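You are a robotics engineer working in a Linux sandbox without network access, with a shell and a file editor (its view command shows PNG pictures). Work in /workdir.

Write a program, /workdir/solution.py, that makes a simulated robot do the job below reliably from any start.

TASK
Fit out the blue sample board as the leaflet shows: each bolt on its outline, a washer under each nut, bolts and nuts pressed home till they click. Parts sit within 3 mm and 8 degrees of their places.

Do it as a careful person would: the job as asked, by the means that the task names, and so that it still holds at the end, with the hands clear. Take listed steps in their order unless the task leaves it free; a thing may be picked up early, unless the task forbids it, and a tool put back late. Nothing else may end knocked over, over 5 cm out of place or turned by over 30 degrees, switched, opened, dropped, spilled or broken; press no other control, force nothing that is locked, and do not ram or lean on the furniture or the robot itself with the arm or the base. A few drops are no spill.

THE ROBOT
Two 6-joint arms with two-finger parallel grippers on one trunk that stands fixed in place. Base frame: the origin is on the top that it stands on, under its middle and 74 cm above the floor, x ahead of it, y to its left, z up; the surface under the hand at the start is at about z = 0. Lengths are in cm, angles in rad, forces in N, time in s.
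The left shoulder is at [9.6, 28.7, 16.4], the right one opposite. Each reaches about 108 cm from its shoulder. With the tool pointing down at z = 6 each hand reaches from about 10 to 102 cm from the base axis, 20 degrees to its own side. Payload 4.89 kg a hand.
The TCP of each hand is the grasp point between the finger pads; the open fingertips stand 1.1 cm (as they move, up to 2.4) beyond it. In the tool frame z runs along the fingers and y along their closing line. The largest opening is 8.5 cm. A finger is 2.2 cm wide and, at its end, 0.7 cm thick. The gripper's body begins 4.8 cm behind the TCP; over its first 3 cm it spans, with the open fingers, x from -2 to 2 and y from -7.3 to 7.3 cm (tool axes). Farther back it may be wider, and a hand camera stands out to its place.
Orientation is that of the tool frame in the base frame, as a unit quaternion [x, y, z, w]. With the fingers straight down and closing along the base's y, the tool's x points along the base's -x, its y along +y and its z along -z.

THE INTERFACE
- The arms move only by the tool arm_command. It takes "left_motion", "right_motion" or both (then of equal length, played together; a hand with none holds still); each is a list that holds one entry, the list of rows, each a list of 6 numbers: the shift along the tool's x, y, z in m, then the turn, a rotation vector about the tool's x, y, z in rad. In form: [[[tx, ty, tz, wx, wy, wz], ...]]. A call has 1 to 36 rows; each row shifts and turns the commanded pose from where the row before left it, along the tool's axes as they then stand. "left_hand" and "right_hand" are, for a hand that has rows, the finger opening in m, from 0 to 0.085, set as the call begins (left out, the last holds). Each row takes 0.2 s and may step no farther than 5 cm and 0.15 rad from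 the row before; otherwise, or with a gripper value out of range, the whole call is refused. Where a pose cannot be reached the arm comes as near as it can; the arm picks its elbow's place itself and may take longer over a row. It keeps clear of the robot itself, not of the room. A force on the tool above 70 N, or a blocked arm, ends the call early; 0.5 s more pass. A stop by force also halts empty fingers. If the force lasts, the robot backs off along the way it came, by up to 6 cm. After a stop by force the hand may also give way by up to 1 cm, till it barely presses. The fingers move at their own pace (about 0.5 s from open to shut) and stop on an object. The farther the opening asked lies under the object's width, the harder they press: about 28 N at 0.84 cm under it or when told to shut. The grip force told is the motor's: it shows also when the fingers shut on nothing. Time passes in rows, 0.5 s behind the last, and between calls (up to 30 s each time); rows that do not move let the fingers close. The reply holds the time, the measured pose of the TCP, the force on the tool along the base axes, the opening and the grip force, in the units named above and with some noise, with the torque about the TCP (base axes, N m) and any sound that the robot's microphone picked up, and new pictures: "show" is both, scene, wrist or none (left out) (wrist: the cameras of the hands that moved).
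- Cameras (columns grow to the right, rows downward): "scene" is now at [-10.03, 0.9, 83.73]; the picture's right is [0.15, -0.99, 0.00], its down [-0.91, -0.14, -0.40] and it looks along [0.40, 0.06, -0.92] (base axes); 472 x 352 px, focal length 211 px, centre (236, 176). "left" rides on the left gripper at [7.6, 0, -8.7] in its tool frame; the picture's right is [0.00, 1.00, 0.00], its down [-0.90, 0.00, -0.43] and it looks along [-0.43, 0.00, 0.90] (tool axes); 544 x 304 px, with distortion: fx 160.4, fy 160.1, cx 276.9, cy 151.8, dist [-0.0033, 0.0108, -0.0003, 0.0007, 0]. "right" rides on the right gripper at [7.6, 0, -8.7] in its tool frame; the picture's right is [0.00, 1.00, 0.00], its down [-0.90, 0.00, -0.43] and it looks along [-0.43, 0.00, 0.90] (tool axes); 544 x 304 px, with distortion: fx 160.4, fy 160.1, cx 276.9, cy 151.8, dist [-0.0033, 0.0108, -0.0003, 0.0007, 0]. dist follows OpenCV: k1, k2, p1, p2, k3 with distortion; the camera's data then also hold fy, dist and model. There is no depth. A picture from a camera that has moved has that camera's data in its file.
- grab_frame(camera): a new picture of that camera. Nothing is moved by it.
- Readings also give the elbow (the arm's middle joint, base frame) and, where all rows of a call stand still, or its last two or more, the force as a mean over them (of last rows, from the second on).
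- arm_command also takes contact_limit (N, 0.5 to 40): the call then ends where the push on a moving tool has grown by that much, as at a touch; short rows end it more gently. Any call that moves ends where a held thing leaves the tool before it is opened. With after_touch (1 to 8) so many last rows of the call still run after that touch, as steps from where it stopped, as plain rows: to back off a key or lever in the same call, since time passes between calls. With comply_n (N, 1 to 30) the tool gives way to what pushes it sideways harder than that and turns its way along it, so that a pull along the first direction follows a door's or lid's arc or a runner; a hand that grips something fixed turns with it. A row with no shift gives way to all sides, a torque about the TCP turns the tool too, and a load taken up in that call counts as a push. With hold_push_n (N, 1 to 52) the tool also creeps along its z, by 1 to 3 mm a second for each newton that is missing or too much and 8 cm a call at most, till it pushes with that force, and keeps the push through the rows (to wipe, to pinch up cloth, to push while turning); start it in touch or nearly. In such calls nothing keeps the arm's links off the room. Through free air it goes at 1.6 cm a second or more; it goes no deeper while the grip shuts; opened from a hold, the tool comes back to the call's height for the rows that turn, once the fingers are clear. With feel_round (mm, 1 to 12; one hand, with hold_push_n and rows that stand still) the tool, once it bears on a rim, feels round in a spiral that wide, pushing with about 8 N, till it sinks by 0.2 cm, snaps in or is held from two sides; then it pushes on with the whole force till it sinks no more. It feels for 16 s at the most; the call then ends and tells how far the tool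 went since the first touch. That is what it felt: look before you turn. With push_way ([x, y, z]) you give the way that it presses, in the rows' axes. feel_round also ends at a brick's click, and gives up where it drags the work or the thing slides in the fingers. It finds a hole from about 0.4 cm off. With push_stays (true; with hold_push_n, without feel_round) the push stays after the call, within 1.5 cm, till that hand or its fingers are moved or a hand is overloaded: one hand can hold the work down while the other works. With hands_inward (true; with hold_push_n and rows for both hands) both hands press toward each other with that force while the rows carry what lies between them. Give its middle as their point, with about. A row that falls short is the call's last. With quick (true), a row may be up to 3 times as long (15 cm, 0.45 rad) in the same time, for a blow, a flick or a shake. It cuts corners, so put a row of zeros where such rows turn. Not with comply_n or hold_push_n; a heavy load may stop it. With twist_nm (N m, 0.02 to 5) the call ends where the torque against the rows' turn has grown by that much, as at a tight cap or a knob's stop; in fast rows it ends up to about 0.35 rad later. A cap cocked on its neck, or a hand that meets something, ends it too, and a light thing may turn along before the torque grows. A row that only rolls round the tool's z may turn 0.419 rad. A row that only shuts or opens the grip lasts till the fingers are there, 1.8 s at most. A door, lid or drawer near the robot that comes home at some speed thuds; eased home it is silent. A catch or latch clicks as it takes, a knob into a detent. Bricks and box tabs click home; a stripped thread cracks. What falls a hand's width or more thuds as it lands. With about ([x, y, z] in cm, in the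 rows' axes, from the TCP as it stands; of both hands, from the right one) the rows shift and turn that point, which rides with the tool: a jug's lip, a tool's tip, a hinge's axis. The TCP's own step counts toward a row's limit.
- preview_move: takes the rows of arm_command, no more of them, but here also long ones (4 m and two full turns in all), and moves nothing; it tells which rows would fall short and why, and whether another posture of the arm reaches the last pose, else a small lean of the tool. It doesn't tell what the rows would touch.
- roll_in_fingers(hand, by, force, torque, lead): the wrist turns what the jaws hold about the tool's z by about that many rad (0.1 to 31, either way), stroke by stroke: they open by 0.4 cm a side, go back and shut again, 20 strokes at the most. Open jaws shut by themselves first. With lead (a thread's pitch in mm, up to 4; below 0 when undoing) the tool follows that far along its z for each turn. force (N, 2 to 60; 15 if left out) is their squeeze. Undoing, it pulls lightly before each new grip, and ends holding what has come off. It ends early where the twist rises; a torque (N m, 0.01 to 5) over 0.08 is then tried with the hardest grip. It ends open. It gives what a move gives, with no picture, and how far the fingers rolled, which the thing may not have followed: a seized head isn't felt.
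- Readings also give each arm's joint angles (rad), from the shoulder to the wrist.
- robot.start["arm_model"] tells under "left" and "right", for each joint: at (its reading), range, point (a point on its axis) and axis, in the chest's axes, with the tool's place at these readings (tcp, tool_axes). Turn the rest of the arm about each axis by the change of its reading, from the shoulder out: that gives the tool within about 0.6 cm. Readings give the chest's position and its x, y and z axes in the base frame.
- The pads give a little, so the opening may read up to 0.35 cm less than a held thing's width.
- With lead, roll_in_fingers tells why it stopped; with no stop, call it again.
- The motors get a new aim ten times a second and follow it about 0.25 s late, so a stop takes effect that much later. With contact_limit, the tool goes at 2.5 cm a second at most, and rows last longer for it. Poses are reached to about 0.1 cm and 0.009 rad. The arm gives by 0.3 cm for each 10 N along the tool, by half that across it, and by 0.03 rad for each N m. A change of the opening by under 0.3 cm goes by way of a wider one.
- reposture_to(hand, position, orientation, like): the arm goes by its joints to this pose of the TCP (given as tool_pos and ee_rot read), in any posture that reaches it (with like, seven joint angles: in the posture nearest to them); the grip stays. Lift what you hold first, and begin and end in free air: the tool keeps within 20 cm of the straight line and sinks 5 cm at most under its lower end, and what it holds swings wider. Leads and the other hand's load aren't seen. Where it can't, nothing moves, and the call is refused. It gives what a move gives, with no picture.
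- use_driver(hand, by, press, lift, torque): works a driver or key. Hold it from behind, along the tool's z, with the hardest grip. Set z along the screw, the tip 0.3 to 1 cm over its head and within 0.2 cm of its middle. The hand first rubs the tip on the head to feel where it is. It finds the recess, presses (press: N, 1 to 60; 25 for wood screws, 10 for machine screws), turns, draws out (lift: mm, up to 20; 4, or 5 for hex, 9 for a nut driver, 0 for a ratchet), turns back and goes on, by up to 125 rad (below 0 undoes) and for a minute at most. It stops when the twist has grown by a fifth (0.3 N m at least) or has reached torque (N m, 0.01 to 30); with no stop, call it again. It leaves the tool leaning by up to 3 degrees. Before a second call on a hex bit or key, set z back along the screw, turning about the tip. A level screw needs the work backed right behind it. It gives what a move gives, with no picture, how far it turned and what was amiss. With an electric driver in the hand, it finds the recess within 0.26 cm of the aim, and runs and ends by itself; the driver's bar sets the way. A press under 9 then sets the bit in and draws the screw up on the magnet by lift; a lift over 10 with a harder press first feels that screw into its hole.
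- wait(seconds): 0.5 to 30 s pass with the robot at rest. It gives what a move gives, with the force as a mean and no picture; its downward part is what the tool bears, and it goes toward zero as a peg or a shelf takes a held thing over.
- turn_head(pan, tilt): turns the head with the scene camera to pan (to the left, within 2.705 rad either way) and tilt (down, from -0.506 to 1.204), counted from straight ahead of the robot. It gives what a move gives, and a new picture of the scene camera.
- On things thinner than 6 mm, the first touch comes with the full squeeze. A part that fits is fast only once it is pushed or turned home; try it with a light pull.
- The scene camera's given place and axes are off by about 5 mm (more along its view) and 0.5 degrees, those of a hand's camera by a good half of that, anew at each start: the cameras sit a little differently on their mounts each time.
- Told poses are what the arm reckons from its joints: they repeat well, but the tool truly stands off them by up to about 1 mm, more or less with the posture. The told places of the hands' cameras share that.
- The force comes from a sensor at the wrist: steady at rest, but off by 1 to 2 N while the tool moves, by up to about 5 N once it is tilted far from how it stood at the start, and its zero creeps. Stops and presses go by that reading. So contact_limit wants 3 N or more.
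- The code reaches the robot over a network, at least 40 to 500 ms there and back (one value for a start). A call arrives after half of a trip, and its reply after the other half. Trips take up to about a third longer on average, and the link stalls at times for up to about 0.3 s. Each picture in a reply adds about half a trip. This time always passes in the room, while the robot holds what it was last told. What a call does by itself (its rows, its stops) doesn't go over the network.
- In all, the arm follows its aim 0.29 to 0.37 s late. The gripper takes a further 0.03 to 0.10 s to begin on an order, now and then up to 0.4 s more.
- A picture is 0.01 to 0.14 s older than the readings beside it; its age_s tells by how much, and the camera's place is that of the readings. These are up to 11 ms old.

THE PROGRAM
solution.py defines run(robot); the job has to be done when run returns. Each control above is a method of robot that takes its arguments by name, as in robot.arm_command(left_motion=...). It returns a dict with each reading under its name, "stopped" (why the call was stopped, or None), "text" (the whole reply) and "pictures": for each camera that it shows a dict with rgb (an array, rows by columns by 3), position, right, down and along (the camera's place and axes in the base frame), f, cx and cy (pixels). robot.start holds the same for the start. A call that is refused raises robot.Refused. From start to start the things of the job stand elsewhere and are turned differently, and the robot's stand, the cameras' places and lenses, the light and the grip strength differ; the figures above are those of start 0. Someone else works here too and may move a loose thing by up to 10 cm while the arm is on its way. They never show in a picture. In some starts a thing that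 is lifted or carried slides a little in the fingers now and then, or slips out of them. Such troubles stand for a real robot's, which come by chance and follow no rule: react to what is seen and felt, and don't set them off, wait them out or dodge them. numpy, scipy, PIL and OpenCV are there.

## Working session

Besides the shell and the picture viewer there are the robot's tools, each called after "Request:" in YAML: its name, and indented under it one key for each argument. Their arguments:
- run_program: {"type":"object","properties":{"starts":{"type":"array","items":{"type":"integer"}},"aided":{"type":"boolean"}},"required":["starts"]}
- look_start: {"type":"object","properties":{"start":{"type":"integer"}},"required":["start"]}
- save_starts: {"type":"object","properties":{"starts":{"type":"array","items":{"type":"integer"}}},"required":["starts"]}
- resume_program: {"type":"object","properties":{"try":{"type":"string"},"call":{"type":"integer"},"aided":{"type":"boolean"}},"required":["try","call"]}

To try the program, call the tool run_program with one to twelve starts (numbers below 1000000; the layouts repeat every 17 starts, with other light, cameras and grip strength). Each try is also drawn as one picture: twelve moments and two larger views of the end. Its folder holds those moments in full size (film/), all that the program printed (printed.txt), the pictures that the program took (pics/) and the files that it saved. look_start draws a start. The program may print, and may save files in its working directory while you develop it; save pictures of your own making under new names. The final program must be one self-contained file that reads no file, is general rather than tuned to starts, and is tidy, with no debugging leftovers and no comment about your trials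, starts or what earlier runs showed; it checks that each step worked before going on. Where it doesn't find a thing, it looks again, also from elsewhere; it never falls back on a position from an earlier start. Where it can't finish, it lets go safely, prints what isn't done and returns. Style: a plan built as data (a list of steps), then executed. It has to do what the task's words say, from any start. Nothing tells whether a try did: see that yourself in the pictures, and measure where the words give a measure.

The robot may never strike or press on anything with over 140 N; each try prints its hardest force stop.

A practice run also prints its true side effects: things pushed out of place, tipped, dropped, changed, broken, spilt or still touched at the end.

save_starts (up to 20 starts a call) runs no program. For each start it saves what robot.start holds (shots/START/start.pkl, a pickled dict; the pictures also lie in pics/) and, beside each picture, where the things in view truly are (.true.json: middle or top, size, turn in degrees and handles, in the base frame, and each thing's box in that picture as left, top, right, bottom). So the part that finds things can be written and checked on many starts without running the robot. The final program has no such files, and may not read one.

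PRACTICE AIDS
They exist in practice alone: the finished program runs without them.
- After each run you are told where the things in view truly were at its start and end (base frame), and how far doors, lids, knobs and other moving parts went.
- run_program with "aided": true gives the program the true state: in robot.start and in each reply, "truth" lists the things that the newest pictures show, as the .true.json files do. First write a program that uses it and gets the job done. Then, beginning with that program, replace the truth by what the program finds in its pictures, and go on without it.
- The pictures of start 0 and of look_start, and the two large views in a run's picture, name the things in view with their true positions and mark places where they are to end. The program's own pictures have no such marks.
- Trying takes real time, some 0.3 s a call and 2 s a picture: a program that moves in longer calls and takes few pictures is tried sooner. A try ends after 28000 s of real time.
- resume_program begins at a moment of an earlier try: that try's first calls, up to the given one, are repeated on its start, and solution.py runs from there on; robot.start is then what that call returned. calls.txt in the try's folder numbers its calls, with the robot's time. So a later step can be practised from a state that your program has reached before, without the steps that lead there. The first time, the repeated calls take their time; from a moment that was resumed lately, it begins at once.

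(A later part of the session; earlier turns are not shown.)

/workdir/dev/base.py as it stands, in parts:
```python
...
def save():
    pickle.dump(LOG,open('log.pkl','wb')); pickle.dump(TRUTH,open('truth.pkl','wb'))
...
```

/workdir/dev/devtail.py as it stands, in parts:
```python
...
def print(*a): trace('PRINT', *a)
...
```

Request:
run_program:
  starts: [175,176,177,178,179,180,181,182,183,184,185,186]

```text
start 175: the program ran to its end; ended at 1290 s after 713 calls; force stops 0; side effects: none; picture: runs/038_start175/film.png
truly, at the start (base frame, cm): blue sample board middle [25.1, 2.5, 2.7], turned -4.0 degrees; size twenty washer middle [35.3, -20.6, 2.8], turned -77.0 degrees; size twenty-four washer middle [37.4, -30.0, 2.8], turned -77.0 degrees; size ten bolt middle [35.4, 40.5, 2.3], turned -94.0 degrees; size twelve bolt middle [26.9, 39.1, 0.8], turned -160.0 degrees; size sixteen nut middle [48.5, -42.3, 0.7], turned -10.0 degrees; size sixteen bolt middle [33.9, 49.9, 1.0], turned -58.0 degrees; size twenty nut middle [48.5, -28.3, 0.8], turned -91.0 degrees; size twenty bolt middle [22.5, 26.3, 1.3], turned 88.0 degrees; size twenty-four nut middle [25.9, -34.3, 1.0], turned 24.0 degrees; size twenty-four bolt middle [44.2, 21.8, 1.7], turned 168.0 degrees; leaflet middle [60.1, 0.4, 13.3], turned -94.0 degrees; washer board middle [37.4, -30.0, 1.6], turned -77.0 degrees; bolt rest middle [35.0, 35.3, 2.2], turned -94.0 degrees
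truly, at the end (base frame, cm): blue sample board middle [25.0, 2.6, 2.7], turned -4.0 degrees; size ten washer middle [12.0, -1.5, 2.2], turned 70.0 degrees; size twelve washer middle [18.2, -1.9, 2.2], turned 70.0 degrees; size sixteen washer middle [24.4, -2.4, 2.3], turned 71.0 degrees; size twenty washer middle [30.6, -2.8, 2.3], turned -80.0 degrees; size twenty-four washer middle [36.8, -3.2, 2.3], turned 101.0 degrees; size ten nut middle [12.0, -1.4, 2.7], turned -124.0 degrees; size ten bolt middle [12.5, 5.5, 3.3], turned -4.0 degrees; size twelve nut middle [18.2, -1.9, 2.9], turned 115.0 degrees; size twelve bolt middle [18.7, 5.3, 3.4], turned -4.0 degrees; size sixteen nut middle [24.4, -2.4, 3.1], turned 116.0 degrees; size sixteen bolt middle [24.9, 5.2, 3.7], turned -4.0 degrees; size twenty nut middle [30.5, -2.8, 3.2], turned -4.0 degrees; size twenty bolt middle [31.2, 5.4, 4.1], turned -4.0 degrees; size twenty-four nut middle [36.7, -3.3, 3.5], turned -4.0 degrees; size twenty-four bolt middle [37.4, 5.6, 4.4], turned -4.0 degrees
fit the M16 nut: the right arm was stopped
The board is fitted out.

start 176: the program ran to its end; ended at 1203 s after 704 calls; force stops 0; side effects: none; picture: runs/038_start176/film.png
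truly, at the start (base frame, cm): blue sample board middle [38.6, 13.6, 2.7], turned -88.0 degrees; size ten washer middle [41.1, -24.2, 2.7], turned -84.0 degrees; size twelve washer middle [40.0, -14.6, 2.7], turned -84.0 degrees; size sixteen washer middle [41.6, -29.0, 2.8], turned -84.0 degrees; size twenty washer middle [39.5, -9.9, 2.8], turned -84.0 degrees; size twenty-four washer middle [40.6, -19.4, 2.8], turned -84.0 degrees; size ten nut middle [40.9, -41.6, 0.4], turned 140.0 degrees; size ten bolt middle [36.0, 49.7, 2.3], turned -86.0 degrees; size twelve bolt middle [46.8, 40.0, 0.8], turned -131.0 degrees; size sixteen nut middle [11.4, -27.1, 0.7], turned 9.0 degrees; size sixteen bolt middle [42.3, 55.5, 1.6], turned 90.0 degrees; size twenty nut middle [19.2, -16.4, 0.8], turned 156.0 degrees; size twenty-four nut middle [9.1, -2.5, 1.0], turned 102.0 degrees; size twenty-four bolt middle [31.0, 58.9, 1.5], turned -86.0 degrees; washer board middle [40.6, -19.4, 1.6], turned -84.0 degrees; leaflet middle [61.4, 13.0, 13.3], turned -90.0 degrees
truly, at the end (base frame, cm): blue sample board middle [38.6, 13.6, 2.7], turned -88.0 degrees; size ten washer middle [33.2, 26.2, 2.2], turned 9.0 degrees; size twelve washer middle [33.3, 20.0, 2.2], turned -169.0 degrees; size sixteen washer middle [33.6, 13.8, 2.3], turned 9.0 degrees; size twenty washer middle [33.8, 7.6, 2.3], turned 10.0 degrees; size twenty-four washer middle [33.9, 1.4, 2.3], turned 9.0 degrees; size ten nut middle [33.2, 26.2, 2.7], turned 152.0 degrees; size ten bolt middle [40.1, 26.4, 3.3], turned -88.0 degrees; size twelve nut middle [33.4, 20.0, 2.9], turned 92.0 degrees; size twelve bolt middle [40.6, 20.2, 3.4], turned -88.0 degrees; size sixteen nut middle [33.6, 13.8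, 3.1], turned 92.0 degrees; size sixteen bolt middle [41.2, 14.0, 3.7], turned -88.0 degrees; size twenty nut middle [33.7, 7.6, 3.2], turned -148.0 degrees; size twenty bolt middle [41.9, 7.8, 4.0], turned -88.0 degrees; size twenty-four nut middle [33.9, 1.4, 3.5], turned -89.0 degrees; size twenty-four bolt middle [42.7, 1.6, 4.4], turned -89.0 degrees
The board is fitted out.

start 177: the program ran to its end; ended at 1076 s after 694 calls; force stops 0; side effects: none; picture: runs/038_start177/film.png
truly, at the start (base frame, cm): blue sample board middle [36.9, 8.1, 2.7], turned -95.0 degrees; size ten washer middle [43.4, -29.3, 2.7], turned -80.0 degrees; size twelve washer middle [41.8, -19.8, 2.7], turned -80.0 degrees; size sixteen washer middle [44.2, -34.0, 2.8], turned -80.0 degrees; size twenty washer middle [41.0, -15.1, 2.8], turned -80.0 degrees; size twenty-four washer middle [42.6, -24.6, 2.8], turned -80.0 degrees; size ten bolt middle [35.5, 45.1, 2.3], turned -90.0 degrees; size twelve bolt middle [43.5, 31.9, 0.8], turned -160.0 degrees; size sixteen nut middle [47.0, -40.4, 0.7], turned -179.0 degrees; size sixteen bolt middle [40.5, 54.2, 1.0], turned -113.0 degrees; size twenty nut middle [34.0, -40.3, 0.8], turned 9.0 degrees; size twenty bolt middle [26.7, 49.8, 1.3], turned -134.0 degrees; size twenty-four nut middle [10.0, -23.1, 1.0], turned 76.0 degrees; size twenty-four bolt middle [21.4, 37.0, 1.7], turned 63.0 degrees; leaflet middle [60.5, 7.9, 13.3], turned -90.0 degrees; washer board middle [42.6, -24.6, 1.6], turned -80.0 degrees
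truly, at the end (base frame, cm): blue sample board middle [37.0, 8.1, 2.7], turned -96.0 degrees; size ten washer middle [33.2, 21.2, 2.2], turned -173.0 degrees; size twelve washer middle [32.6, 15.0, 2.2], turned 7.0 degrees; size sixteen washer middle [32.0, 8.8, 2.3], turned 6.0 degrees; size twenty washer middle [31.4, 2.7, 2.3], turned 7.0 degrees; size twenty-four washer middle [30.8, -3.4, 2.3], turned 6.0 degrees; size ten nut middle [33.2, 21.2, 2.7], turned -95.0 degrees; size ten bolt middle [40.1, 20.5, 3.3], turned -95.0 degrees; size twelve nut middle [32.6, 15.0, 2.9], turned -35.0 degrees; size twelve bolt middle [39.8, 14.3, 3.4], turned -95.0 degrees; size sixteen nut middle [32.0, 8.9, 3.1], turned -156.0 degrees; size sixteen bolt middle [39.6, 8.1, 3.7], turned -95.0 degrees; size twenty nut middle [31.4, 2.7, 3.2], turned 24.0 degrees; size twenty bolt middle [39.6, 1.9, 4.0], turned -96.0 degrees; size twenty-four nut middle [30.8, -3.5, 3.5], turned 145.0 degrees; size twenty-four bolt middle [39.6, -4.3, 4.4], turned -96.0 degrees
The board is fitted out.

start 178: the program ran to its end; ended at 1314 s after 731 calls; force stops 0; side effects: none; picture: runs/038_start178/film.png
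truly, at the start (base frame, cm): blue sample board middle [31.9, 2.5, 2.7], turned -91.0 degrees; size ten washer middle [37.4, -35.6, 2.7], turned -83.0 degrees; size twelve washer middle [36.2, -26.0, 2.7], turned -83.0 degrees; size sixteen washer middle [38.0, -40.3, 2.8], turned -83.0 degrees; size twenty washer middle [35.5, -21.3, 2.8], turned -83.0 degrees; size twenty-four washer middle [36.8, -30.8, 2.8], turned -83.0 degrees; size ten bolt middle [34.0, 39.9, 2.3], turned -92.0 degrees; size twelve bolt middle [45.6, 18.1, 0.8], turned 7.0 degrees; size sixteen bolt middle [45.1, 48.6, 1.0], turned -62.0 degrees; size twenty nut middle [57.6, -29.6, 0.8], turned -134.0 degrees; size twenty bolt middle [24.5, 35.2, 1.3], turned 14.0 degrees; size twenty-four nut middle [19.0, -36.9, 1.0], turned -106.0 degrees; size twenty-four bolt middle [47.2, 36.0, 1.7], turned -52.0 degrees; leaflet middle [59.9, -1.2, 13.3], turned -92.0 degrees; washer board middle [36.8, -30.8, 1.6], turned -83.0 degrees; bolt rest middle [33.8, 34.7, 2.2], turned -92.0 degrees
truly, at the end (base frame, cm): blue sample board middle [31.9, 2.5, 2.7], turned -91.0 degrees; size ten washer middle [27.1, 15.3, 2.2], turned 9.0 degrees; size twelve washer middle [27.0, 9.2, 2.2], turned 8.0 degrees; size sixteen washer middle [27.0, 2.9, 2.3], turned 9.0 degrees; size twenty washer middle [26.8, -3.3, 2.3], turned -172.0 degrees; size twenty-four washer middle [26.8, -9.4, 2.3], turned 8.0 degrees; size ten nut middle [27.1, 15.3, 2.7], turned 29.0 degrees; size ten bolt middle [34.0, 15.2, 3.3], turned -91.0 degrees; size twelve nut middle [27.0, 9.1, 2.9], turned -151.0 degrees; size twelve bolt middle [34.2, 9.0, 3.4], turned -91.0 degrees; size sixteen nut middle [26.9, 2.9, 3.1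], turned 149.0 degrees; size sixteen bolt middle [34.5, 2.8, 3.7], turned -91.0 degrees; size twenty nut middle [26.8, -3.3, 3.2], turned 149.0 degrees; size twenty bolt middle [35.0, -3.4, 4.1], turned -91.0 degrees; size twenty-four nut middle [26.7, -9.5, 3.5], turned 30.0 degrees; size twenty-four bolt middle [35.6, -9.6, 4.4], turned -91.0 degrees
The board is fitted out.

start 179: the program ran to its end; ended at 1037 s after 669 calls; force stops 0; side effects: none; picture: runs/038_start179/film.png
truly, at the start (base frame, cm): blue sample board middle [33.5, 3.0, 2.7], turned -90.0 degrees; size ten washer middle [45.3, -37.0, 2.7], turned -94.0 degrees; size twelve washer middle [46.1, -27.5, 2.7], turned -94.0 degrees; size sixteen washer middle [45.0, -41.8, 2.8], turned -94.0 degrees; size twenty washer middle [46.5, -22.7, 2.8], turned -94.0 degrees; size twenty-four washer middle [45.7, -32.3, 2.8], turned -94.0 degrees; size ten nut middle [33.5, -23.1, 0.4], turned -164.0 degrees; size ten bolt middle [34.7, 39.6, 2.3], turned -85.0 degrees; size twelve nut middle [48.3, -47.8, 0.5], turned 3.0 degrees; size twelve bolt middle [47.8, 44.6, 0.8], turned -32.0 degrees; size sixteen bolt middle [24.2, 41.6, 1.0], turned 158.0 degrees; size twenty nut middle [32.4, -18.2, 0.8], turned -63.0 degrees; size twenty bolt middle [46.7, 23.4, 1.3], turned -96.0 degrees; size twenty-four nut middle [17.0, -1.8, 1.0], turned 113.0 degrees; size twenty-four bolt middle [47.1, 32.2, 1.7], turned -121.0 degrees; leaflet middle [61.4, 3.0, 13.3], turned -90.0 degrees
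truly, at the end (base frame, cm): blue sample board middle [33.5, 3.0, 2.7], turned -90.0 degrees; size ten washer middle [28.4, 15.6, 2.2], turned -6.0 degrees; size twelve washer middle [28.5, 9.5, 2.2], turned 175.0 degrees; size sixteen washer middle [28.5, 3.3, 2.3], turned -5.0 degrees; size twenty washer middle [28.6, -3.0, 2.3], turned 175.0 degrees; size twenty-four washer middle [28.6, -9.1, 2.3], turned 175.0 degrees; size ten nut middle [28.4, 15.6, 2.7], turned -150.0 degrees; size ten bolt middle [35.4, 15.7, 3.3], turned -90.0 degrees; size twelve nut middle [28.5, 9.4, 2.9], turned 30.0 degrees; size twelve bolt middle [35.7, 9.5, 3.4], turned -90.0 degrees; size sixteen nut middle [28.5, 3.2, 3.1], turned 90.0 degrees; size sixteen bolt middle [36.1, 3.3, 3.7], turned -90.0 degrees; size twenty nut middle [28.5, -3.0, 3.2], turned -149.0 degrees; size twenty bolt middle [36.8, -2.9, 4.0], turned -89.0 degrees; size twenty-four nut middle [28.6, -9.2, 3.5], turned 30.0 degrees; size twenty-four bolt middle [37.4, -9.1, 4.4], turned -90.0 degrees
The board is fitted out.

start 180: the program ran to its end; ended at 1338 s after 677 calls; force stops 0; side effects: none; picture: runs/038_start180/film.png
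truly, at the start (base frame, cm): blue sample board middle [24.9, 3.1, 2.7], turned -3.0 degrees; size ten washer middle [37.5, -27.4, 2.7], turned -97.0 degrees; size twelve washer middle [38.6, -17.8, 2.7], turned -97.0 degrees; size sixteen washer middle [36.9, -32.1, 2.8], turned -97.0 degrees; size twenty washer middle [39.2, -13.1, 2.8], turned -97.0 degrees; size twenty-four washer middle [38.1, -22.6, 2.8], turned -97.0 degrees; size ten nut middle [29.1, -14.4, 0.4], turned 74.0 degrees; size ten bolt middle [35.6, 41.2, 2.3], turned -86.0 degrees; size twelve bolt middle [45.6, 31.2, 0.8], turned 137.0 degrees; size sixteen bolt middle [23.9, 28.8, 1.0], turned 87.0 degrees; size twenty nut middle [29.7, -22.9, 0.8], turned 133.0 degrees; size twenty bolt middle [24.3, 45.4, 1.3], turned 123.0 degrees; size twenty-four nut middle [45.9, -42.4, 1.0], turned 140.0 degrees; size twenty-four bolt middle [36.0, 36.0, 3.4], turned -86.0 degrees; leaflet middle [58.4, -8.1, 13.3], turned -92.0 degrees; washer board middle [38.1, -22.6, 1.6], turned -97.0 degrees
truly, at the end (base frame, cm): blue sample board middle [24.9, 3.2, 2.7], turned -3.0 degrees; size ten washer middle [12.0, -1.1, 2.2], turned 77.0 degrees; size twelve washer middle [18.1, -1.4, 2.2], turned -102.0 degrees; size sixteen washer middle [24.3, -1.8, 2.3], turned 79.0 degrees; size twenty washer middle [30.5, -2.1, 2.3], turned -101.0 degrees; size twenty-four washer middle [36.7, -2.4, 2.3], turned -101.0 degrees; size ten nut middle [12.0, -1.1, 2.7], turned 57.0 degrees; size ten bolt middle [12.3, 5.8, 3.3], turned -3.0 degrees; size twelve nut middle [18.2, -1.4, 2.9], turned -123.0 degrees; size twelve bolt middle [18.5, 5.8, 3.4], turned -3.0 degrees; size sixteen nut middle [24.3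, -1.8, 3.1], turned -63.0 degrees; size sixteen bolt middle [24.8, 5.8, 3.7], turned -3.0 degrees; size twenty nut middle [30.5, -2.1, 3.2], turned -123.0 degrees; size twenty bolt middle [31.0, 6.1, 4.0], turned -3.0 degrees; size twenty-four nut middle [36.7, -2.4, 3.5], turned -123.0 degrees; size twenty-four bolt middle [37.2, 6.4, 4.4], turned -3.0 degrees
The board is fitted out.

start 181: the program ran to its end; ended at 1125 s after 696 calls; force stops 0; side effects: none; picture: runs/038_start181/film.png
truly, at the start (base frame, cm): blue sample board middle [21.2, 2.7, 2.7], turned 81.0 degrees; size ten washer middle [39.3, -35.8, 2.7], turned -90.0 degrees; size twelve washer middle [39.3, -26.2, 2.7], turned -90.0 degrees; size sixteen washer middle [39.3, -40.6, 2.8], turned -90.0 degrees; size twenty washer middle [39.2, -21.4, 2.8], turned -90.0 degrees; size twenty-four washer middle [39.3, -31.0, 2.8], turned -90.0 degrees; size ten bolt middle [35.1, 40.3, 2.3], turned -94.0 degrees; size twelve nut middle [36.5, -3.0, 0.5], turned -66.0 degrees; size twelve bolt middle [39.5, 30.9, 0.9], turned -173.0 degrees; size sixteen bolt middle [42.1, 18.5, 1.0], turned 166.0 degrees; size twenty nut middle [49.2, -26.9, 0.8], turned 114.0 degrees; size twenty bolt middle [25.2, 32.5, 1.3], turned -174.0 degrees; size twenty-four nut middle [25.6, -39.3, 1.0], turned -85.0 degrees; size twenty-four bolt middle [46.7, 40.0, 1.7], turned -71.0 degrees; leaflet middle [61.4, 3.0, 13.3], turned -90.0 degrees; washer board middle [39.3, -31.0, 1.6], turned -90.0 degrees
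truly, at the end (base frame, cm): blue sample board middle [21.0, 2.7, 2.7], turned 81.0 degrees; size ten washer middle [24.2, -10.6, 2.2], turned 172.0 degrees; size twelve washer middle [25.1, -4.5, 2.2], turned 172.0 degrees; size sixteen washer middle [25.9, 1.6, 2.3], turned -8.0 degrees; size twenty washer middle [26.9, 7.8, 2.3], turned -9.0 degrees; size twenty-four washer middle [27.8, 13.9, 2.3], turned -9.0 degrees; size ten nut middle [24.1, -10.6, 2.7], turned -39.0 degrees; size ten bolt middle [17.2, -9.6, 3.3], turned 82.0 degrees; size twelve nut middle [25.0, -4.5, 2.9], turned -38.0 degrees; size twelve bolt middle [17.9, -3.4, 3.4], turned 81.0 degrees; size sixteen nut middle [25.9, 1.6, 3.1], turned 21.0 degrees; size sixteen bolt middle [18.4, 2.8, 3.7], turned 82.0 degrees; size twenty nut middle [26.9, 7.8, 3.2], turned 81.0 degrees; size twenty bolt middle [18.7, 9.0, 4.0], turned 81.0 degrees; size twenty-four nut middle [27.8, 13.9, 3.5], turned -39.0 degrees; size twenty-four bolt middle [19.0, 15.2, 4.4], turned 81.0 degrees
fit the M12 bolt: the fingers don't get down beside it
The board is fitted out.

start 182: the program ran to its end; ended at 1161 s after 722 calls; force stops 0; side effects: none; picture: runs/038_start182/film.png
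truly, at the start (base frame, cm): blue sample board middle [20.1, 7.7, 2.7], turned -90.0 degrees; size ten washer middle [39.0, -23.3, 2.7], turned -89.0 degrees; size twelve washer middle [38.8, -13.7, 2.7], turned -89.0 degrees; size sixteen washer middle [39.1, -28.1, 2.8], turned -89.0 degrees; size twenty washer middle [38.7, -8.9, 2.8], turned -89.0 degrees; size twenty-four washer middle [38.9, -18.5, 2.8], turned -89.0 degrees; size ten bolt middle [33.6, 48.6, 2.3], turned -81.0 degrees; size twelve bolt middle [42.1, 44.6, 0.8], turned -73.0 degrees; size sixteen nut middle [55.1, -29.0, 0.7], turned 26.0 degrees; size twenty nut middle [42.6, -43.4, 0.8], turned -146.0 degrees; size twenty bolt middle [35.9, 33.8, 3.1], turned -81.0 degrees; size twenty-four nut middle [22.6, -18.4, 1.0], turned -142.0 degrees; size twenty-four bolt middle [21.9, 40.7, 1.7], turned -16.0 degrees; washer board middle [38.9, -18.5, 1.6], turned -89.0 degrees; leaflet middle [54.7, -1.4, 13.3], turned -94.0 degrees; bolt rest middle [34.4, 43.4, 2.2], turned -81.0 degrees
truly, at the end (base frame, cm): blue sample board middle [20.2, 7.7, 2.7], turned -90.0 degrees; size ten washer middle [15.2, 20.4, 2.2], turned 2.0 degrees; size twelve washer middle [15.2, 14.1, 2.2], turned 2.0 degrees; size sixteen washer middle [15.2, 7.9, 2.3], turned 31.0 degrees; size twenty washer middle [15.2, 1.8, 2.3], turned 2.0 degrees; size twenty-four washer middle [15.2, -4.4, 2.3], turned 2.0 degrees; size ten nut middle [15.1, 20.4, 2.7], turned -90.0 degrees; size ten bolt middle [22.1, 20.4, 3.3], turned -90.0 degrees; size twelve nut middle [15.1, 14.2, 2.9], turned 151.0 degrees; size twelve bolt middle [22.4, 14.2, 3.4], turned -90.0 degrees; size sixteen nut middle [15.2, 8.0,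 3.1], turned -29.0 degrees; size sixteen bolt middle [22.8, 8.0, 3.7], turned -90.0 degrees; size twenty nut middle [15.2, 1.8, 3.2], turned -150.0 degrees; size twenty bolt middle [23.4, 1.8, 4.0], turned -90.0 degrees; size twenty-four nut middle [15.2, -4.4, 3.5], turned -150.0 degrees; size twenty-four bolt middle [24.0, -4.4, 4.4], turned -90.0 degrees
The board is fitted out.

start 183: the program ran to its end; ended at 1086 s after 696 calls; force stops 0; side effects: none; picture: runs/038_start183/film.png
truly, at the start (base frame, cm): blue sample board middle [32.4, 3.2, 2.7], turned -89.0 degrees; size ten washer middle [38.8, -34.0, 2.7], turned -87.0 degrees; size twelve washer middle [38.3, -24.4, 2.7], turned -87.0 degrees; size sixteen washer middle [39.0, -38.8, 2.8], turned -87.0 degrees; size twenty washer middle [38.1, -19.6, 2.8], turned -87.0 degrees; size twenty-four washer middle [38.6, -29.2, 2.8], turned -87.0 degrees; size ten nut middle [49.5, -47.9, 0.4], turned -173.0 degrees; size ten bolt middle [35.7, 40.0, 2.3], turned -91.0 degrees; size twelve nut middle [45.6, -3.9, 0.5], turned 28.0 degrees; size twelve bolt middle [43.4, 44.4, 0.8], turned -168.0 degrees; size sixteen bolt middle [26.1, 47.3, 1.0], turned 138.0 degrees; size twenty nut middle [11.5, -21.1, 0.8], turned -138.0 degrees; size twenty bolt middle [25.3, 25.7, 1.3], turned -152.0 degrees; size twenty-four nut middle [28.8, -26.9, 1.0], turned -41.0 degrees; size twenty-four bolt middle [23.6, 37.2, 1.7], turned 80.0 degrees; leaflet middle [61.4, 3.0, 13.3], turned -90.0 degrees
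truly, at the end (base frame, cm): blue sample board middle [32.4, 3.2, 2.7], turned -89.0 degrees; size ten washer middle [27.2, 15.8, 2.2], turned -26.0 degrees; size twelve washer middle [27.3, 9.6, 2.2], turned 4.0 degrees; size sixteen washer middle [27.4, 3.3, 2.3], turned 5.0 degrees; size twenty washer middle [27.6, -2.8, 2.3], turned -176.0 degrees; size twenty-four washer middle [27.6, -9.0, 2.3], turned -176.0 degrees; size ten nut middle [27.2, 15.8, 2.7], turned -149.0 degrees; size ten bolt middle [34.2, 15.9, 3.3], turned -89.0 degrees; size twelve nut middle [27.3, 9.6, 2.9], turned 32.0 degrees; size twelve bolt middle [34.6, 9.7, 3.4], turned -89.0 degrees; size sixteen nut middle [27.4, 3.4, 3.1], turned 31.0 degrees; size sixteen bolt middle [35.0, 3.5, 3.7], turned -89.0 degrees; size twenty nut middle [27.5, -2.8, 3.2], turned -89.0 degrees; size twenty bolt middle [35.7, -2.7, 4.0], turned -89.0 degrees; size twenty-four nut middle [27.6, -9.0, 3.5], turned -29.0 degrees; size twenty-four bolt middle [36.4, -8.9, 4.4], turned -89.0 degrees
The board is fitted out.

start 184: the program ran to its end; ended at 1191 s after 784 calls; force stops 0; side effects: none; picture: runs/038_start184/film.png
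truly, at the start (base frame, cm): blue sample board middle [28.3, -1.3, 2.7], turned -92.0 degrees; size ten washer middle [35.3, -39.8, 2.7], turned -88.0 degrees; size twelve washer middle [35.1, -30.2, 2.7], turned -88.0 degrees; size sixteen washer middle [35.4, -44.6, 2.8], turned -88.0 degrees; size twenty washer middle [34.9, -25.4, 2.8], turned -88.0 degrees; size twenty-four washer middle [35.2, -35.0, 2.8], turned -88.0 degrees; size ten nut middle [32.8, -54.5, 0.4], turned 57.0 degrees; size ten bolt middle [31.6, 34.8, 2.3], turned -89.0 degrees; size twelve nut middle [42.3, -14.5, 0.5], turned -158.0 degrees; size twelve bolt middle [16.4, 25.1, 0.8], turned 127.0 degrees; size sixteen nut middle [28.1, -25.9, 0.7], turned 121.0 degrees; size sixteen bolt middle [41.9, 33.9, 1.0], turned -49.0 degrees; size twenty nut middle [21.5, -25.0, 0.8], turned 170.0 degrees; size twenty bolt middle [11.9, 0.9, 1.3], turned 28.0 degrees; size twenty-four bolt middle [22.0, 45.4, 1.7], turned 26.0 degrees; leaflet middle [56.4, -2.0, 13.3], turned -90.0 degrees
truly, at the end (base frame, cm): blue sample board middle [27.9, -1.2, 2.7], turned -93.0 degrees; size ten washer middle [23.7, 11.8, 2.2], turned -32.0 degrees; size twelve washer middle [23.3, 5.6, 2.2], turned 179.0 degrees; size sixteen washer middle [22.9, -0.6, 2.3], turned 29.0 degrees; size twenty washer middle [22.6, -6.7, 2.3], turned 179.0 degrees; size twenty-four washer middle [22.3, -13.0, 2.3], turned 178.0 degrees; size ten nut middle [23.7, 11.8, 2.7], turned 86.0 degrees; size ten bolt middle [30.6, 11.4, 3.3], turned -94.0 degrees; size twelve nut middle [23.3, 5.6, 2.9], turned -152.0 degrees; size twelve bolt middle [30.5, 5.2, 3.4], turned 125.0 degrees; size sixteen nut middle [22.9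, -0.6, 3.1], turned -93.0 degrees; size sixteen bolt middle [30.5, -1.0, 3.7], turned -93.0 degrees; size twenty nut middle [22.6, -6.7, 3.2], turned -153.0 degrees; size twenty bolt middle [30.8, -7.2, 4.0], turned -93.0 degrees; size twenty-four nut middle [22.2, -12.9, 3.5], turned -94.0 degrees; size twenty-four bolt middle [31.0, -13.5, 4.4], turned -94.0 degrees
fit the M12 bolt: the right arm was stopped
The board is fitted out.

start 185: the program ran to its end; ended at 1183 s after 745 calls; force stops 0; side effects: none; picture: runs/038_start185/film.png
truly, at the start (base frame, cm): blue sample board middle [33.5, 13.0, 2.7], turned -90.0 degrees; size ten washer middle [39.7, -23.0, 2.7], turned -75.0 degrees; size twelve washer middle [37.2, -13.7, 2.7], turned -75.0 degrees; size sixteen washer middle [40.9, -27.6, 2.8], turned -75.0 degrees; size twenty washer middle [35.9, -9.1, 2.8], turned -75.0 degrees; size twenty-four washer middle [38.4, -18.4, 2.8], turned -75.0 degrees; size ten bolt middle [35.5, 50.0, 2.3], turned -90.0 degrees; size sixteen nut middle [39.1, -39.8, 0.7], turned 173.0 degrees; size sixteen bolt middle [34.3, 62.8, 1.0], turned 108.0 degrees; size twenty nut middle [27.6, -16.3, 0.8], turned 178.0 degrees; size twenty-four nut middle [12.9, 4.9, 1.0], turned -87.0 degrees; size twenty-four bolt middle [47.6, 47.2, 1.7], turned -51.0 degrees; leaflet middle [57.2, 17.5, 13.3], turned -89.0 degrees; washer board middle [38.4, -18.4, 1.6], turned -75.0 degrees; bolt rest middle [35.5, 44.8, 2.2], turned -90.0 degrees; pivot washer middle [43.5, 67.4, 2.8], turned -90.0 degrees
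truly, at the end (base frame, cm): blue sample board middle [33.5, 13.0, 2.7], turned -90.0 degrees; size ten washer middle [28.6, 25.7, 2.2], turned 15.0 degrees; size twelve washer middle [28.5, 19.5, 2.2], turned -165.0 degrees; size sixteen washer middle [28.6, 13.3, 2.3], turned 15.0 degrees; size twenty washer middle [28.5, 7.0, 2.3], turned -15.0 degrees; size twenty-four washer middle [28.6, 0.9, 2.3], turned 15.0 degrees; size ten nut middle [28.5, 25.7, 2.7], turned 150.0 degrees; size ten bolt middle [35.5, 25.7, 3.4], turned -90.0 degrees; size twelve nut middle [28.5, 19.5, 2.9], turned 150.0 degrees; size twelve bolt middle [35.7, 19.5, 3.4], turned -90.0 degrees; size sixteen nut middle [28.5, 13.3, 3.1], turned 150.0 degrees; size sixteen bolt middle [36.1, 13.3, 3.7], turned 90.0 degrees; size twenty nut middle [28.5, 7.1, 3.2], turned -150.0 degrees; size twenty bolt middle [36.8, 7.1, 4.0], turned -90.0 degrees; size twenty-four nut middle [28.5, 0.9, 3.5], turned -90.0 degrees; size twenty-four bolt middle [37.4, 0.9, 4.4], turned -90.0 degrees
fit the M24 nut: it isn't under the hand
The board is fitted out.

start 186: the program ran to its end; ended at 1282 s after 769 calls; force stops 0; side effects: none; picture: runs/038_start186/film.png
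truly, at the start (base frame, cm): blue sample board middle [30.1, 2.1, 2.7], turned -89.0 degrees; size sixteen washer middle [32.6, -42.7, 2.8], turned -95.0 degrees; size twenty washer middle [34.5, -23.6, 2.8], turned -95.0 degrees; size twenty-four washer middle [33.6, -33.2, 2.8], turned -95.0 degrees; size ten bolt middle [30.5, 40.1, 2.3], turned -90.0 degrees; size twelve nut middle [45.7, -26.2, 0.5], turned 59.0 degrees; size twelve bolt middle [20.5, 36.9, 0.8], turned -131.0 degrees; size sixteen nut middle [12.7, -23.3, 0.7], turned 64.0 degrees; size sixteen bolt middle [36.2, 47.9, 1.7], turned 115.0 degrees; size twenty nut middle [47.9, -33.0, 0.8], turned -175.0 degrees; size twenty bolt middle [40.2, 27.3, 1.3], turned -76.0 degrees; size twenty-four nut middle [9.6, -8.0, 1.0], turned 52.0 degrees; size twenty-four bolt middle [19.8, 30.1, 1.7], turned -85.0 degrees; leaflet middle [53.6, -0.5, 13.3], turned -86.0 degrees; washer board middle [33.6, -33.2, 1.6], turned -95.0 degrees
truly, at the end (base frame, cm): blue sample board middle [30.1, 2.1, 2.7], turned -89.0 degrees; size ten washer middle [24.8, 14.7, 2.2], turned -3.0 degrees; size twelve washer middle [25.0, 8.4, 2.2], turned 166.0 degrees; size sixteen washer middle [25.1, 2.3, 2.3], turned -5.0 degrees; size twenty washer middle [25.3, -4.0, 2.3], turned 167.0 degrees; size twenty-four washer middle [25.5, -10.1, 2.3], turned -5.0 degrees; size ten nut middle [24.8, 14.6, 2.7], turned -149.0 degrees; size ten bolt middle [31.7, 14.8, 3.3], turned -89.0 degrees; size twelve nut middle [25.0, 8.4, 2.9], turned 31.0 degrees; size twelve bolt middle [32.2, 8.6, 3.4], turned -89.0 degrees; size sixteen nut middle [25.1, 2.3, 3.1], turned 151.0 degrees; size sixteen bolt middle [32.7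, 2.4, 3.7], turned -89.0 degrees; size twenty nut middle [25.3, -3.9, 3.2], turned -149.0 degrees; size twenty bolt middle [33.5, -3.7, 4.0], turned -88.0 degrees; size twenty-four nut middle [25.4, -10.1, 3.5], turned -29.0 degrees; size twenty-four bolt middle [34.3, -9.9, 4.4], turned -88.0 degrees
fit the M16 bolt: the left arm was stopped
fit the M12 nut: the right arm was stopped
The board is fitted out.
```

```bash
cd /workdir; cp solution.py dev/solution_038.py; ls runs/038_start184 runs/038_start184/film; grep -l "truly" -r runs/038_start184 | head
```

```text
runs/038_start184:
calls.txt
film
film.png
pics
printed.txt
solution.py

runs/038_start184/film:
00_0s.png
01_43s.png
02_87s.png
03_135s.png
04_194s.png
05_271s.png
06_415s.png
07_574s.png
08_752s.png
09_880s.png
10_1030s.png
11_1191s.png
```

View /workdir/runs/038_start185/film.png

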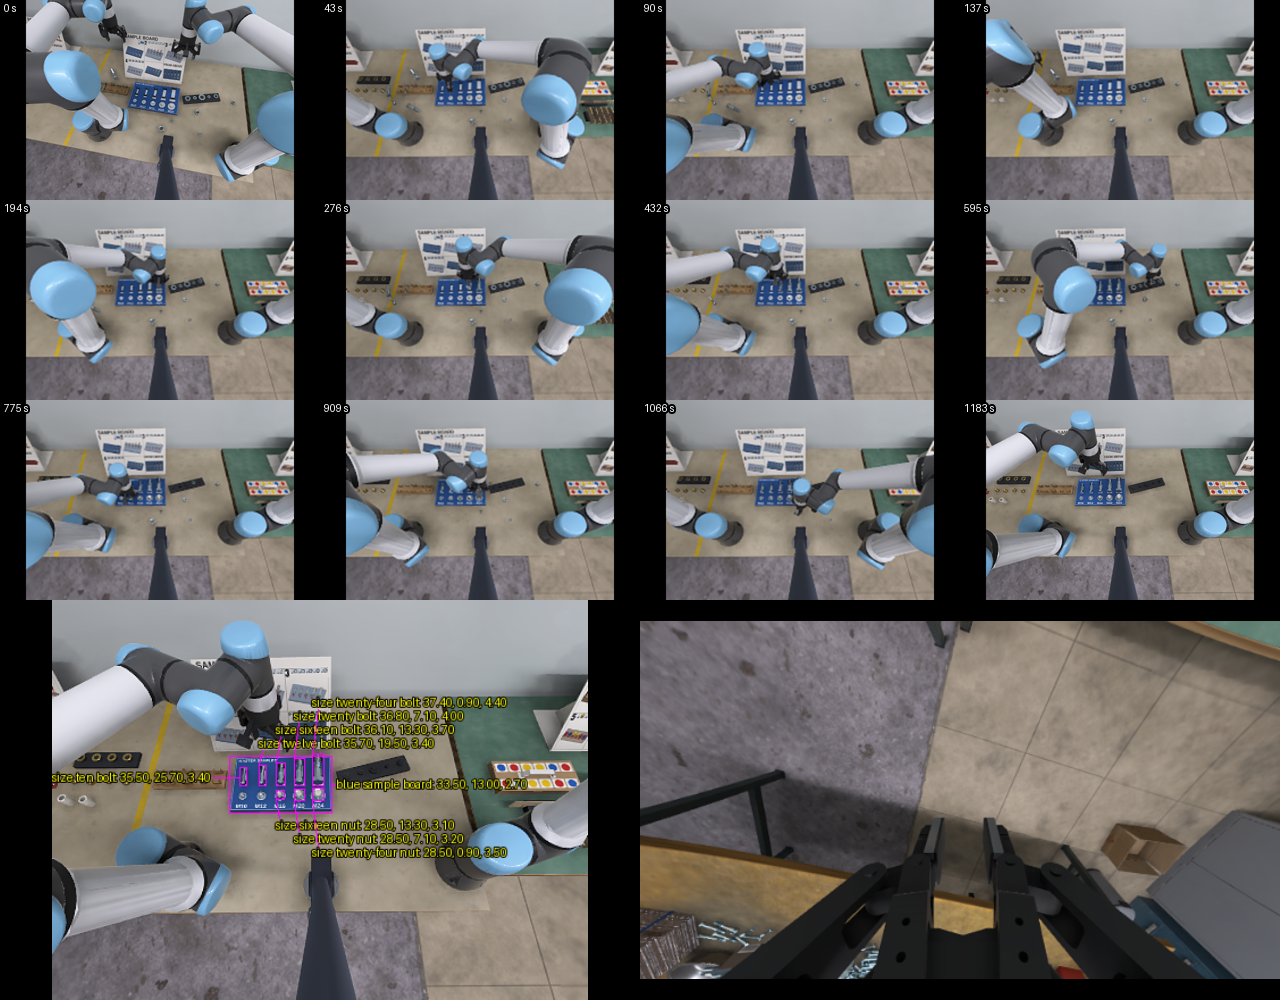

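```bash
cd /workdir && cat > dev/last.py <<'E'
import sys,glob
from PIL import Image
ims=[]
for r in sys.argv[1:]:
    fs=sorted(glob.glob(f'/workdir/runs/{r}/pics/*.png'),key=lambda f:int(f.split('/')[-1].split('_')[0]))
    ims.append(Image.open(fs[-2]).convert('RGB').resize((1088,608),Image.BICUBIC)); print(fs[-2])
W=Image.new('RGB',(1088,608*len(ims)))
for i,m in enumerate(ims): W.paste(m,(0,608*i))
W.save('/workdir/v/a.png')
E
python3 dev/last.py 038_start184 038_start185
```

```text
/workdir/runs/038_start184/pics/825_right.png
/workdir/runs/038_start185/pics/788_left.png
```

View /workdir/v/a.png

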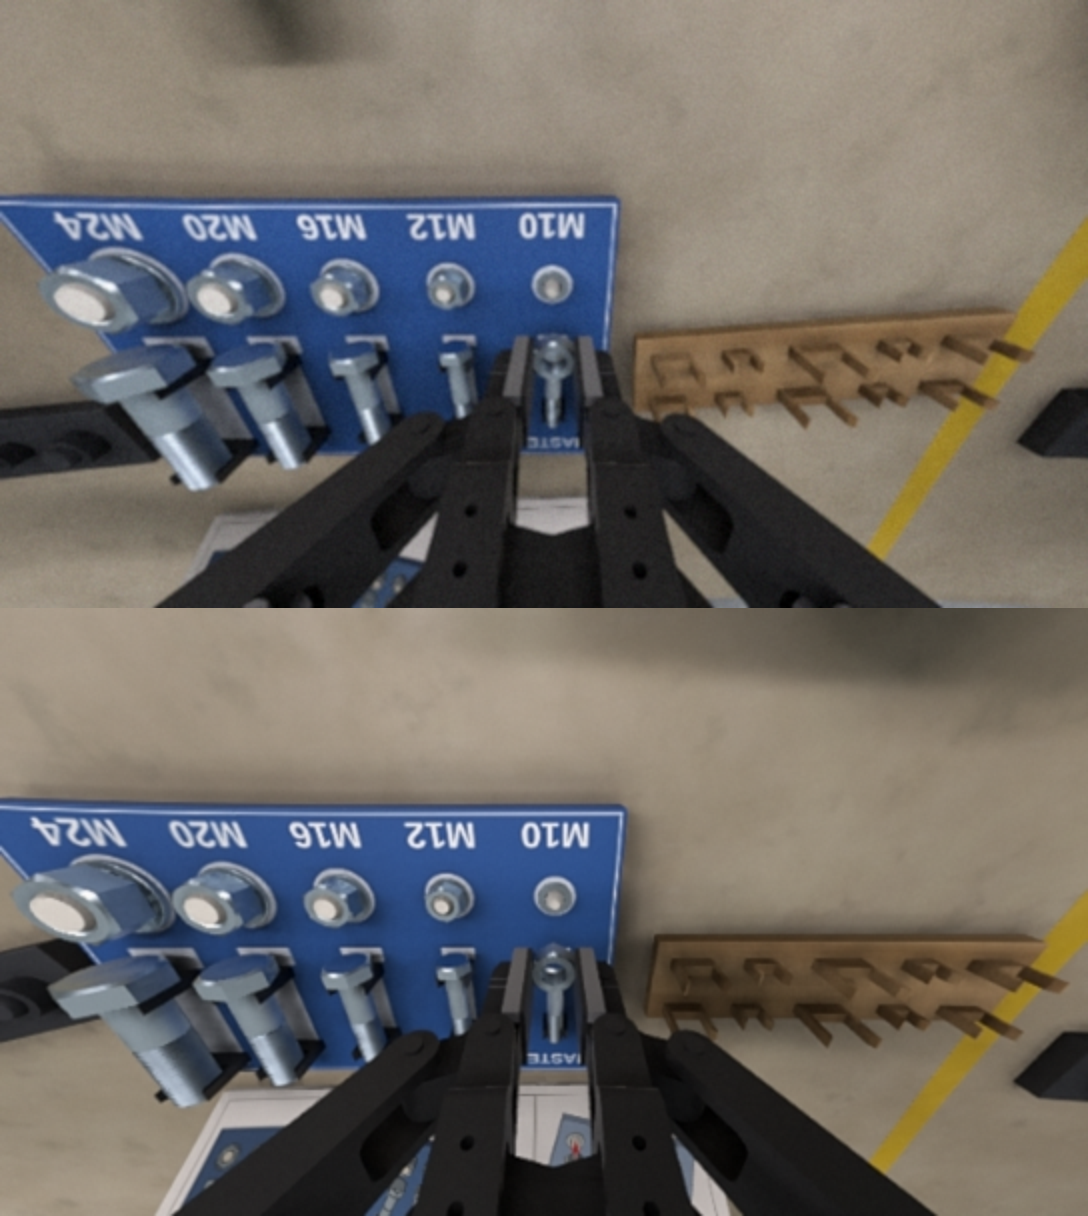

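```bash
cd /workdir && cat > dev/check.py <<'E'
import sys,numpy as np
X=(-12.69,-6.49,-0.29,5.91,12.11); L=(6.64,7.25,8,9.25,10.5)
for line in sys.stdin:
    v=list(map(float,line.split())); n,b,yaw=int(v[0]),np.array(v[1:3]),v[3]; P=np.reshape(v[4:],(15,2))
    S=np.array([(x,-5) for x in X]+[p for x,l in zip(X,L) for p in ((x,-5),(x,-1.4+l/2))])@(1,1j)
    e=lambda a:np.abs((P-b)@(1,1j)-S*np.exp(1j*np.radians(a))).max()
    print(n,'worst mm at told turn %.1f, within its rounding %.1f'%(10*e(yaw),10*min(e(yaw+d) for d in np.linspace(-.5,.5,21))))
E
python3 dev/check.py <<'E'
175 25.0 2.6 -4 12.0 -1.5 18.2 -1.9 24.4 -2.4 30.6 -2.8 36.8 -3.2 12.0 -1.4 12.5 5.5 18.2 -1.9 18.7 5.3 24.4 -2.4 24.9 5.2 30.5 -2.8 31.2 5.4 36.7 -3.3 37.4 5.6
176 38.6 13.6 -88 33.2 26.2 33.3 20.0 33.6 13.8 33.8 7.6 33.9 1.4 33.2 26.2 40.1 26.4 33.4 20.0 40.6 20.2 33.6 13.8 41.2 14.0 33.7 7.6 41.9 7.8 33.9 1.4 42.7 1.6
177 37.0 8.1 -96 33.2 21.2 32.6 15.0 32.0 8.8 31.4 2.7 30.8 -3.4 33.2 21.2 40.1 20.5 32.6 15.0 39.8 14.3 32.0 8.9 39.6 8.1 31.4 2.7 39.6 1.9 30.8 -3.5 39.6 -4.3
178 31.9 2.5 -91 27.1 15.3 27.0 9.2 27.0 2.9 26.8 -3.3 26.8 -9.4 27.1 15.3 34.0 15.2 27.0 9.1 34.2 9.0 26.9 2.9 34.5 2.8 26.8 -3.3 35.0 -3.4 26.7 -9.5 35.6 -9.6
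179 33.5 3.0 -90 28.4 15.6 28.5 9.5 28.5 3.3 28.6 -3.0 28.6 -9.1 28.4 15.6 35.4 15.7 28.5 9.4 35.7 9.5 28.5 3.2 36.1 3.3 28.5 -3.0 36.8 -2.9 28.6 -9.2 37.4 -9.1
180 24.9 3.2 -3 12.0 -1.1 18.1 -1.4 24.3 -1.8 30.5 -2.1 36.7 -2.4 12.0 -1.1 12.3 5.8 18.2 -1.4 18.5 5.8 24.3 -1.8 24.8 5.8 30.5 -2.1 31.0 6.1 36.7 -2.4 37.2 6.4
181 21.0 2.7 81 24.2 -10.6 25.1 -4.5 25.9 1.6 26.9 7.8 27.8 13.9 24.1 -10.6 17.2 -9.6 25.0 -4.5 17.9 -3.4 25.9 1.6 18.4 2.8 26.9 7.8 18.7 9.0 27.8 13.9 19.0 15.2
182 20.2 7.7 -90 15.2 20.4 15.2 14.1 15.2 7.9 15.2 1.8 15.2 -4.4 15.1 20.4 22.1 20.4 15.1 14.2 22.4 14.2 15.2 8.0 22.8 8.0 15.2 1.8 23.4 1.8 15.2 -4.4 24.0 -4.4
183 32.4 3.2 -89 27.2 15.8 27.3 9.6 27.4 3.3 27.6 -2.8 27.6 -9.0 27.2 15.8 34.2 15.9 27.3 9.6 34.6 9.7 27.4 3.4 35.0 3.5 27.5 -2.8 35.7 -2.7 27.6 -9.0 36.4 -8.9
184 27.9 -1.2 -93 23.7 11.8 23.3 5.6 22.9 -0.6 22.6 -6.7 22.3 -13.0 23.7 11.8 30.6 11.4 23.3 5.6 30.5 5.2 22.9 -0.6 30.5 -1.0 22.6 -6.7 30.8 -7.2 22.2 -12.9 31.0 -13.5
185 33.5 13.0 -90 28.6 25.7 28.5 19.5 28.6 13.3 28.5 7.0 28.6 0.9 28.5 25.7 35.5 25.7 28.5 19.5 35.7 19.5 28.5 13.3 36.1 13.3 28.5 7.1 36.8 7.1 28.5 0.9 37.4 0.9
186 30.1 2.1 -89 24.8 14.7 25.0 8.4 25.1 2.3 25.3 -4.0 25.5 -10.1 24.8 14.6 31.7 14.8 25.0 8.4 32.2 8.6 25.1 2.3 32.7 2.4 25.3 -3.9 33.5 -3.7 25.4 -10.1 34.3 -9.9
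E
grep -h "END M.* bolt" runs/034_start*/out.txt | awk '{print $2, $NF}' | sort | uniq -c | sort -k2,2 -k3n | awk '{printf "%s:%s×%s  ",$2,$3,$1}'; echo; head -c 600 runs/038_start186/calls.txt; grep -c "" runs/038_start186/calls.txt
```

```text
175 worst mm at told turn 1.0, within its rounding 0.9
176 worst mm at told turn 1.7, within its rounding 1.2
177 worst mm at told turn 1.6, within its rounding 0.9
178 worst mm at told turn 1.6, within its rounding 1.5
179 worst mm at told turn 1.3, within its rounding 0.8
180 worst mm at told turn 0.8, within its rounding 0.7
181 worst mm at told turn 2.5, within its rounding 1.3
182 worst mm at told turn 1.0, within its rounding 0.9
183 worst mm at told turn 1.0, within its rounding 1.0
184 worst mm at told turn 1.5, within its rounding 1.1
185 worst mm at told turn 1.0, within its rounding 1.0
186 worst mm at told turn 1.9, within its rounding 0.9
M10:3×1  M10:8×1  M10:10×1  M10:11×9  M12:30×6  M12:31×1  M12:34×3  M12:42×1  M12:102×1  M16:6×1  M16:30×5  M16:31×1  M16:34×3  M16:40×1  M16:148×1  M20:5×1  M20:6×1  M20:30×5  M20:32×1  M20:34×1  M20:36×1  M20:40×1  M20:42×1  M24:0×2  M24:1×4  M24:11×1  M24:12×1  M24:31×2  M24:90×2  
1 1.0 s arm_command
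2 2.0 s arm_command
3 4.0 s arm_command
4 11.7 s arm_command
5 13.7 s arm_command
6 21.3 s arm_command
7 22.4 s turn_head
8 30.3 s arm_command
9 30.4 s preview_move
10 33.7 s arm_command
11 34.7 s arm_command
12 34.9 s preview_move
13 37.8 s arm_command
14 38.8 s arm_command
15 39.0 s preview_move
16 42.8 s arm_command
17 43.9 s arm_command
18 44.1 s preview_move
19 46.9 s arm_command
20 47.9 s arm_command
21 49.8 s arm_command
22 49.9 s preview_move
23 51.9 s arm_command
24 53.0 s arm_command
25 53.2 s preview_move
26 59.0 s arm_command
27 60.0 s arm_command
28 60.3 s prev769
```

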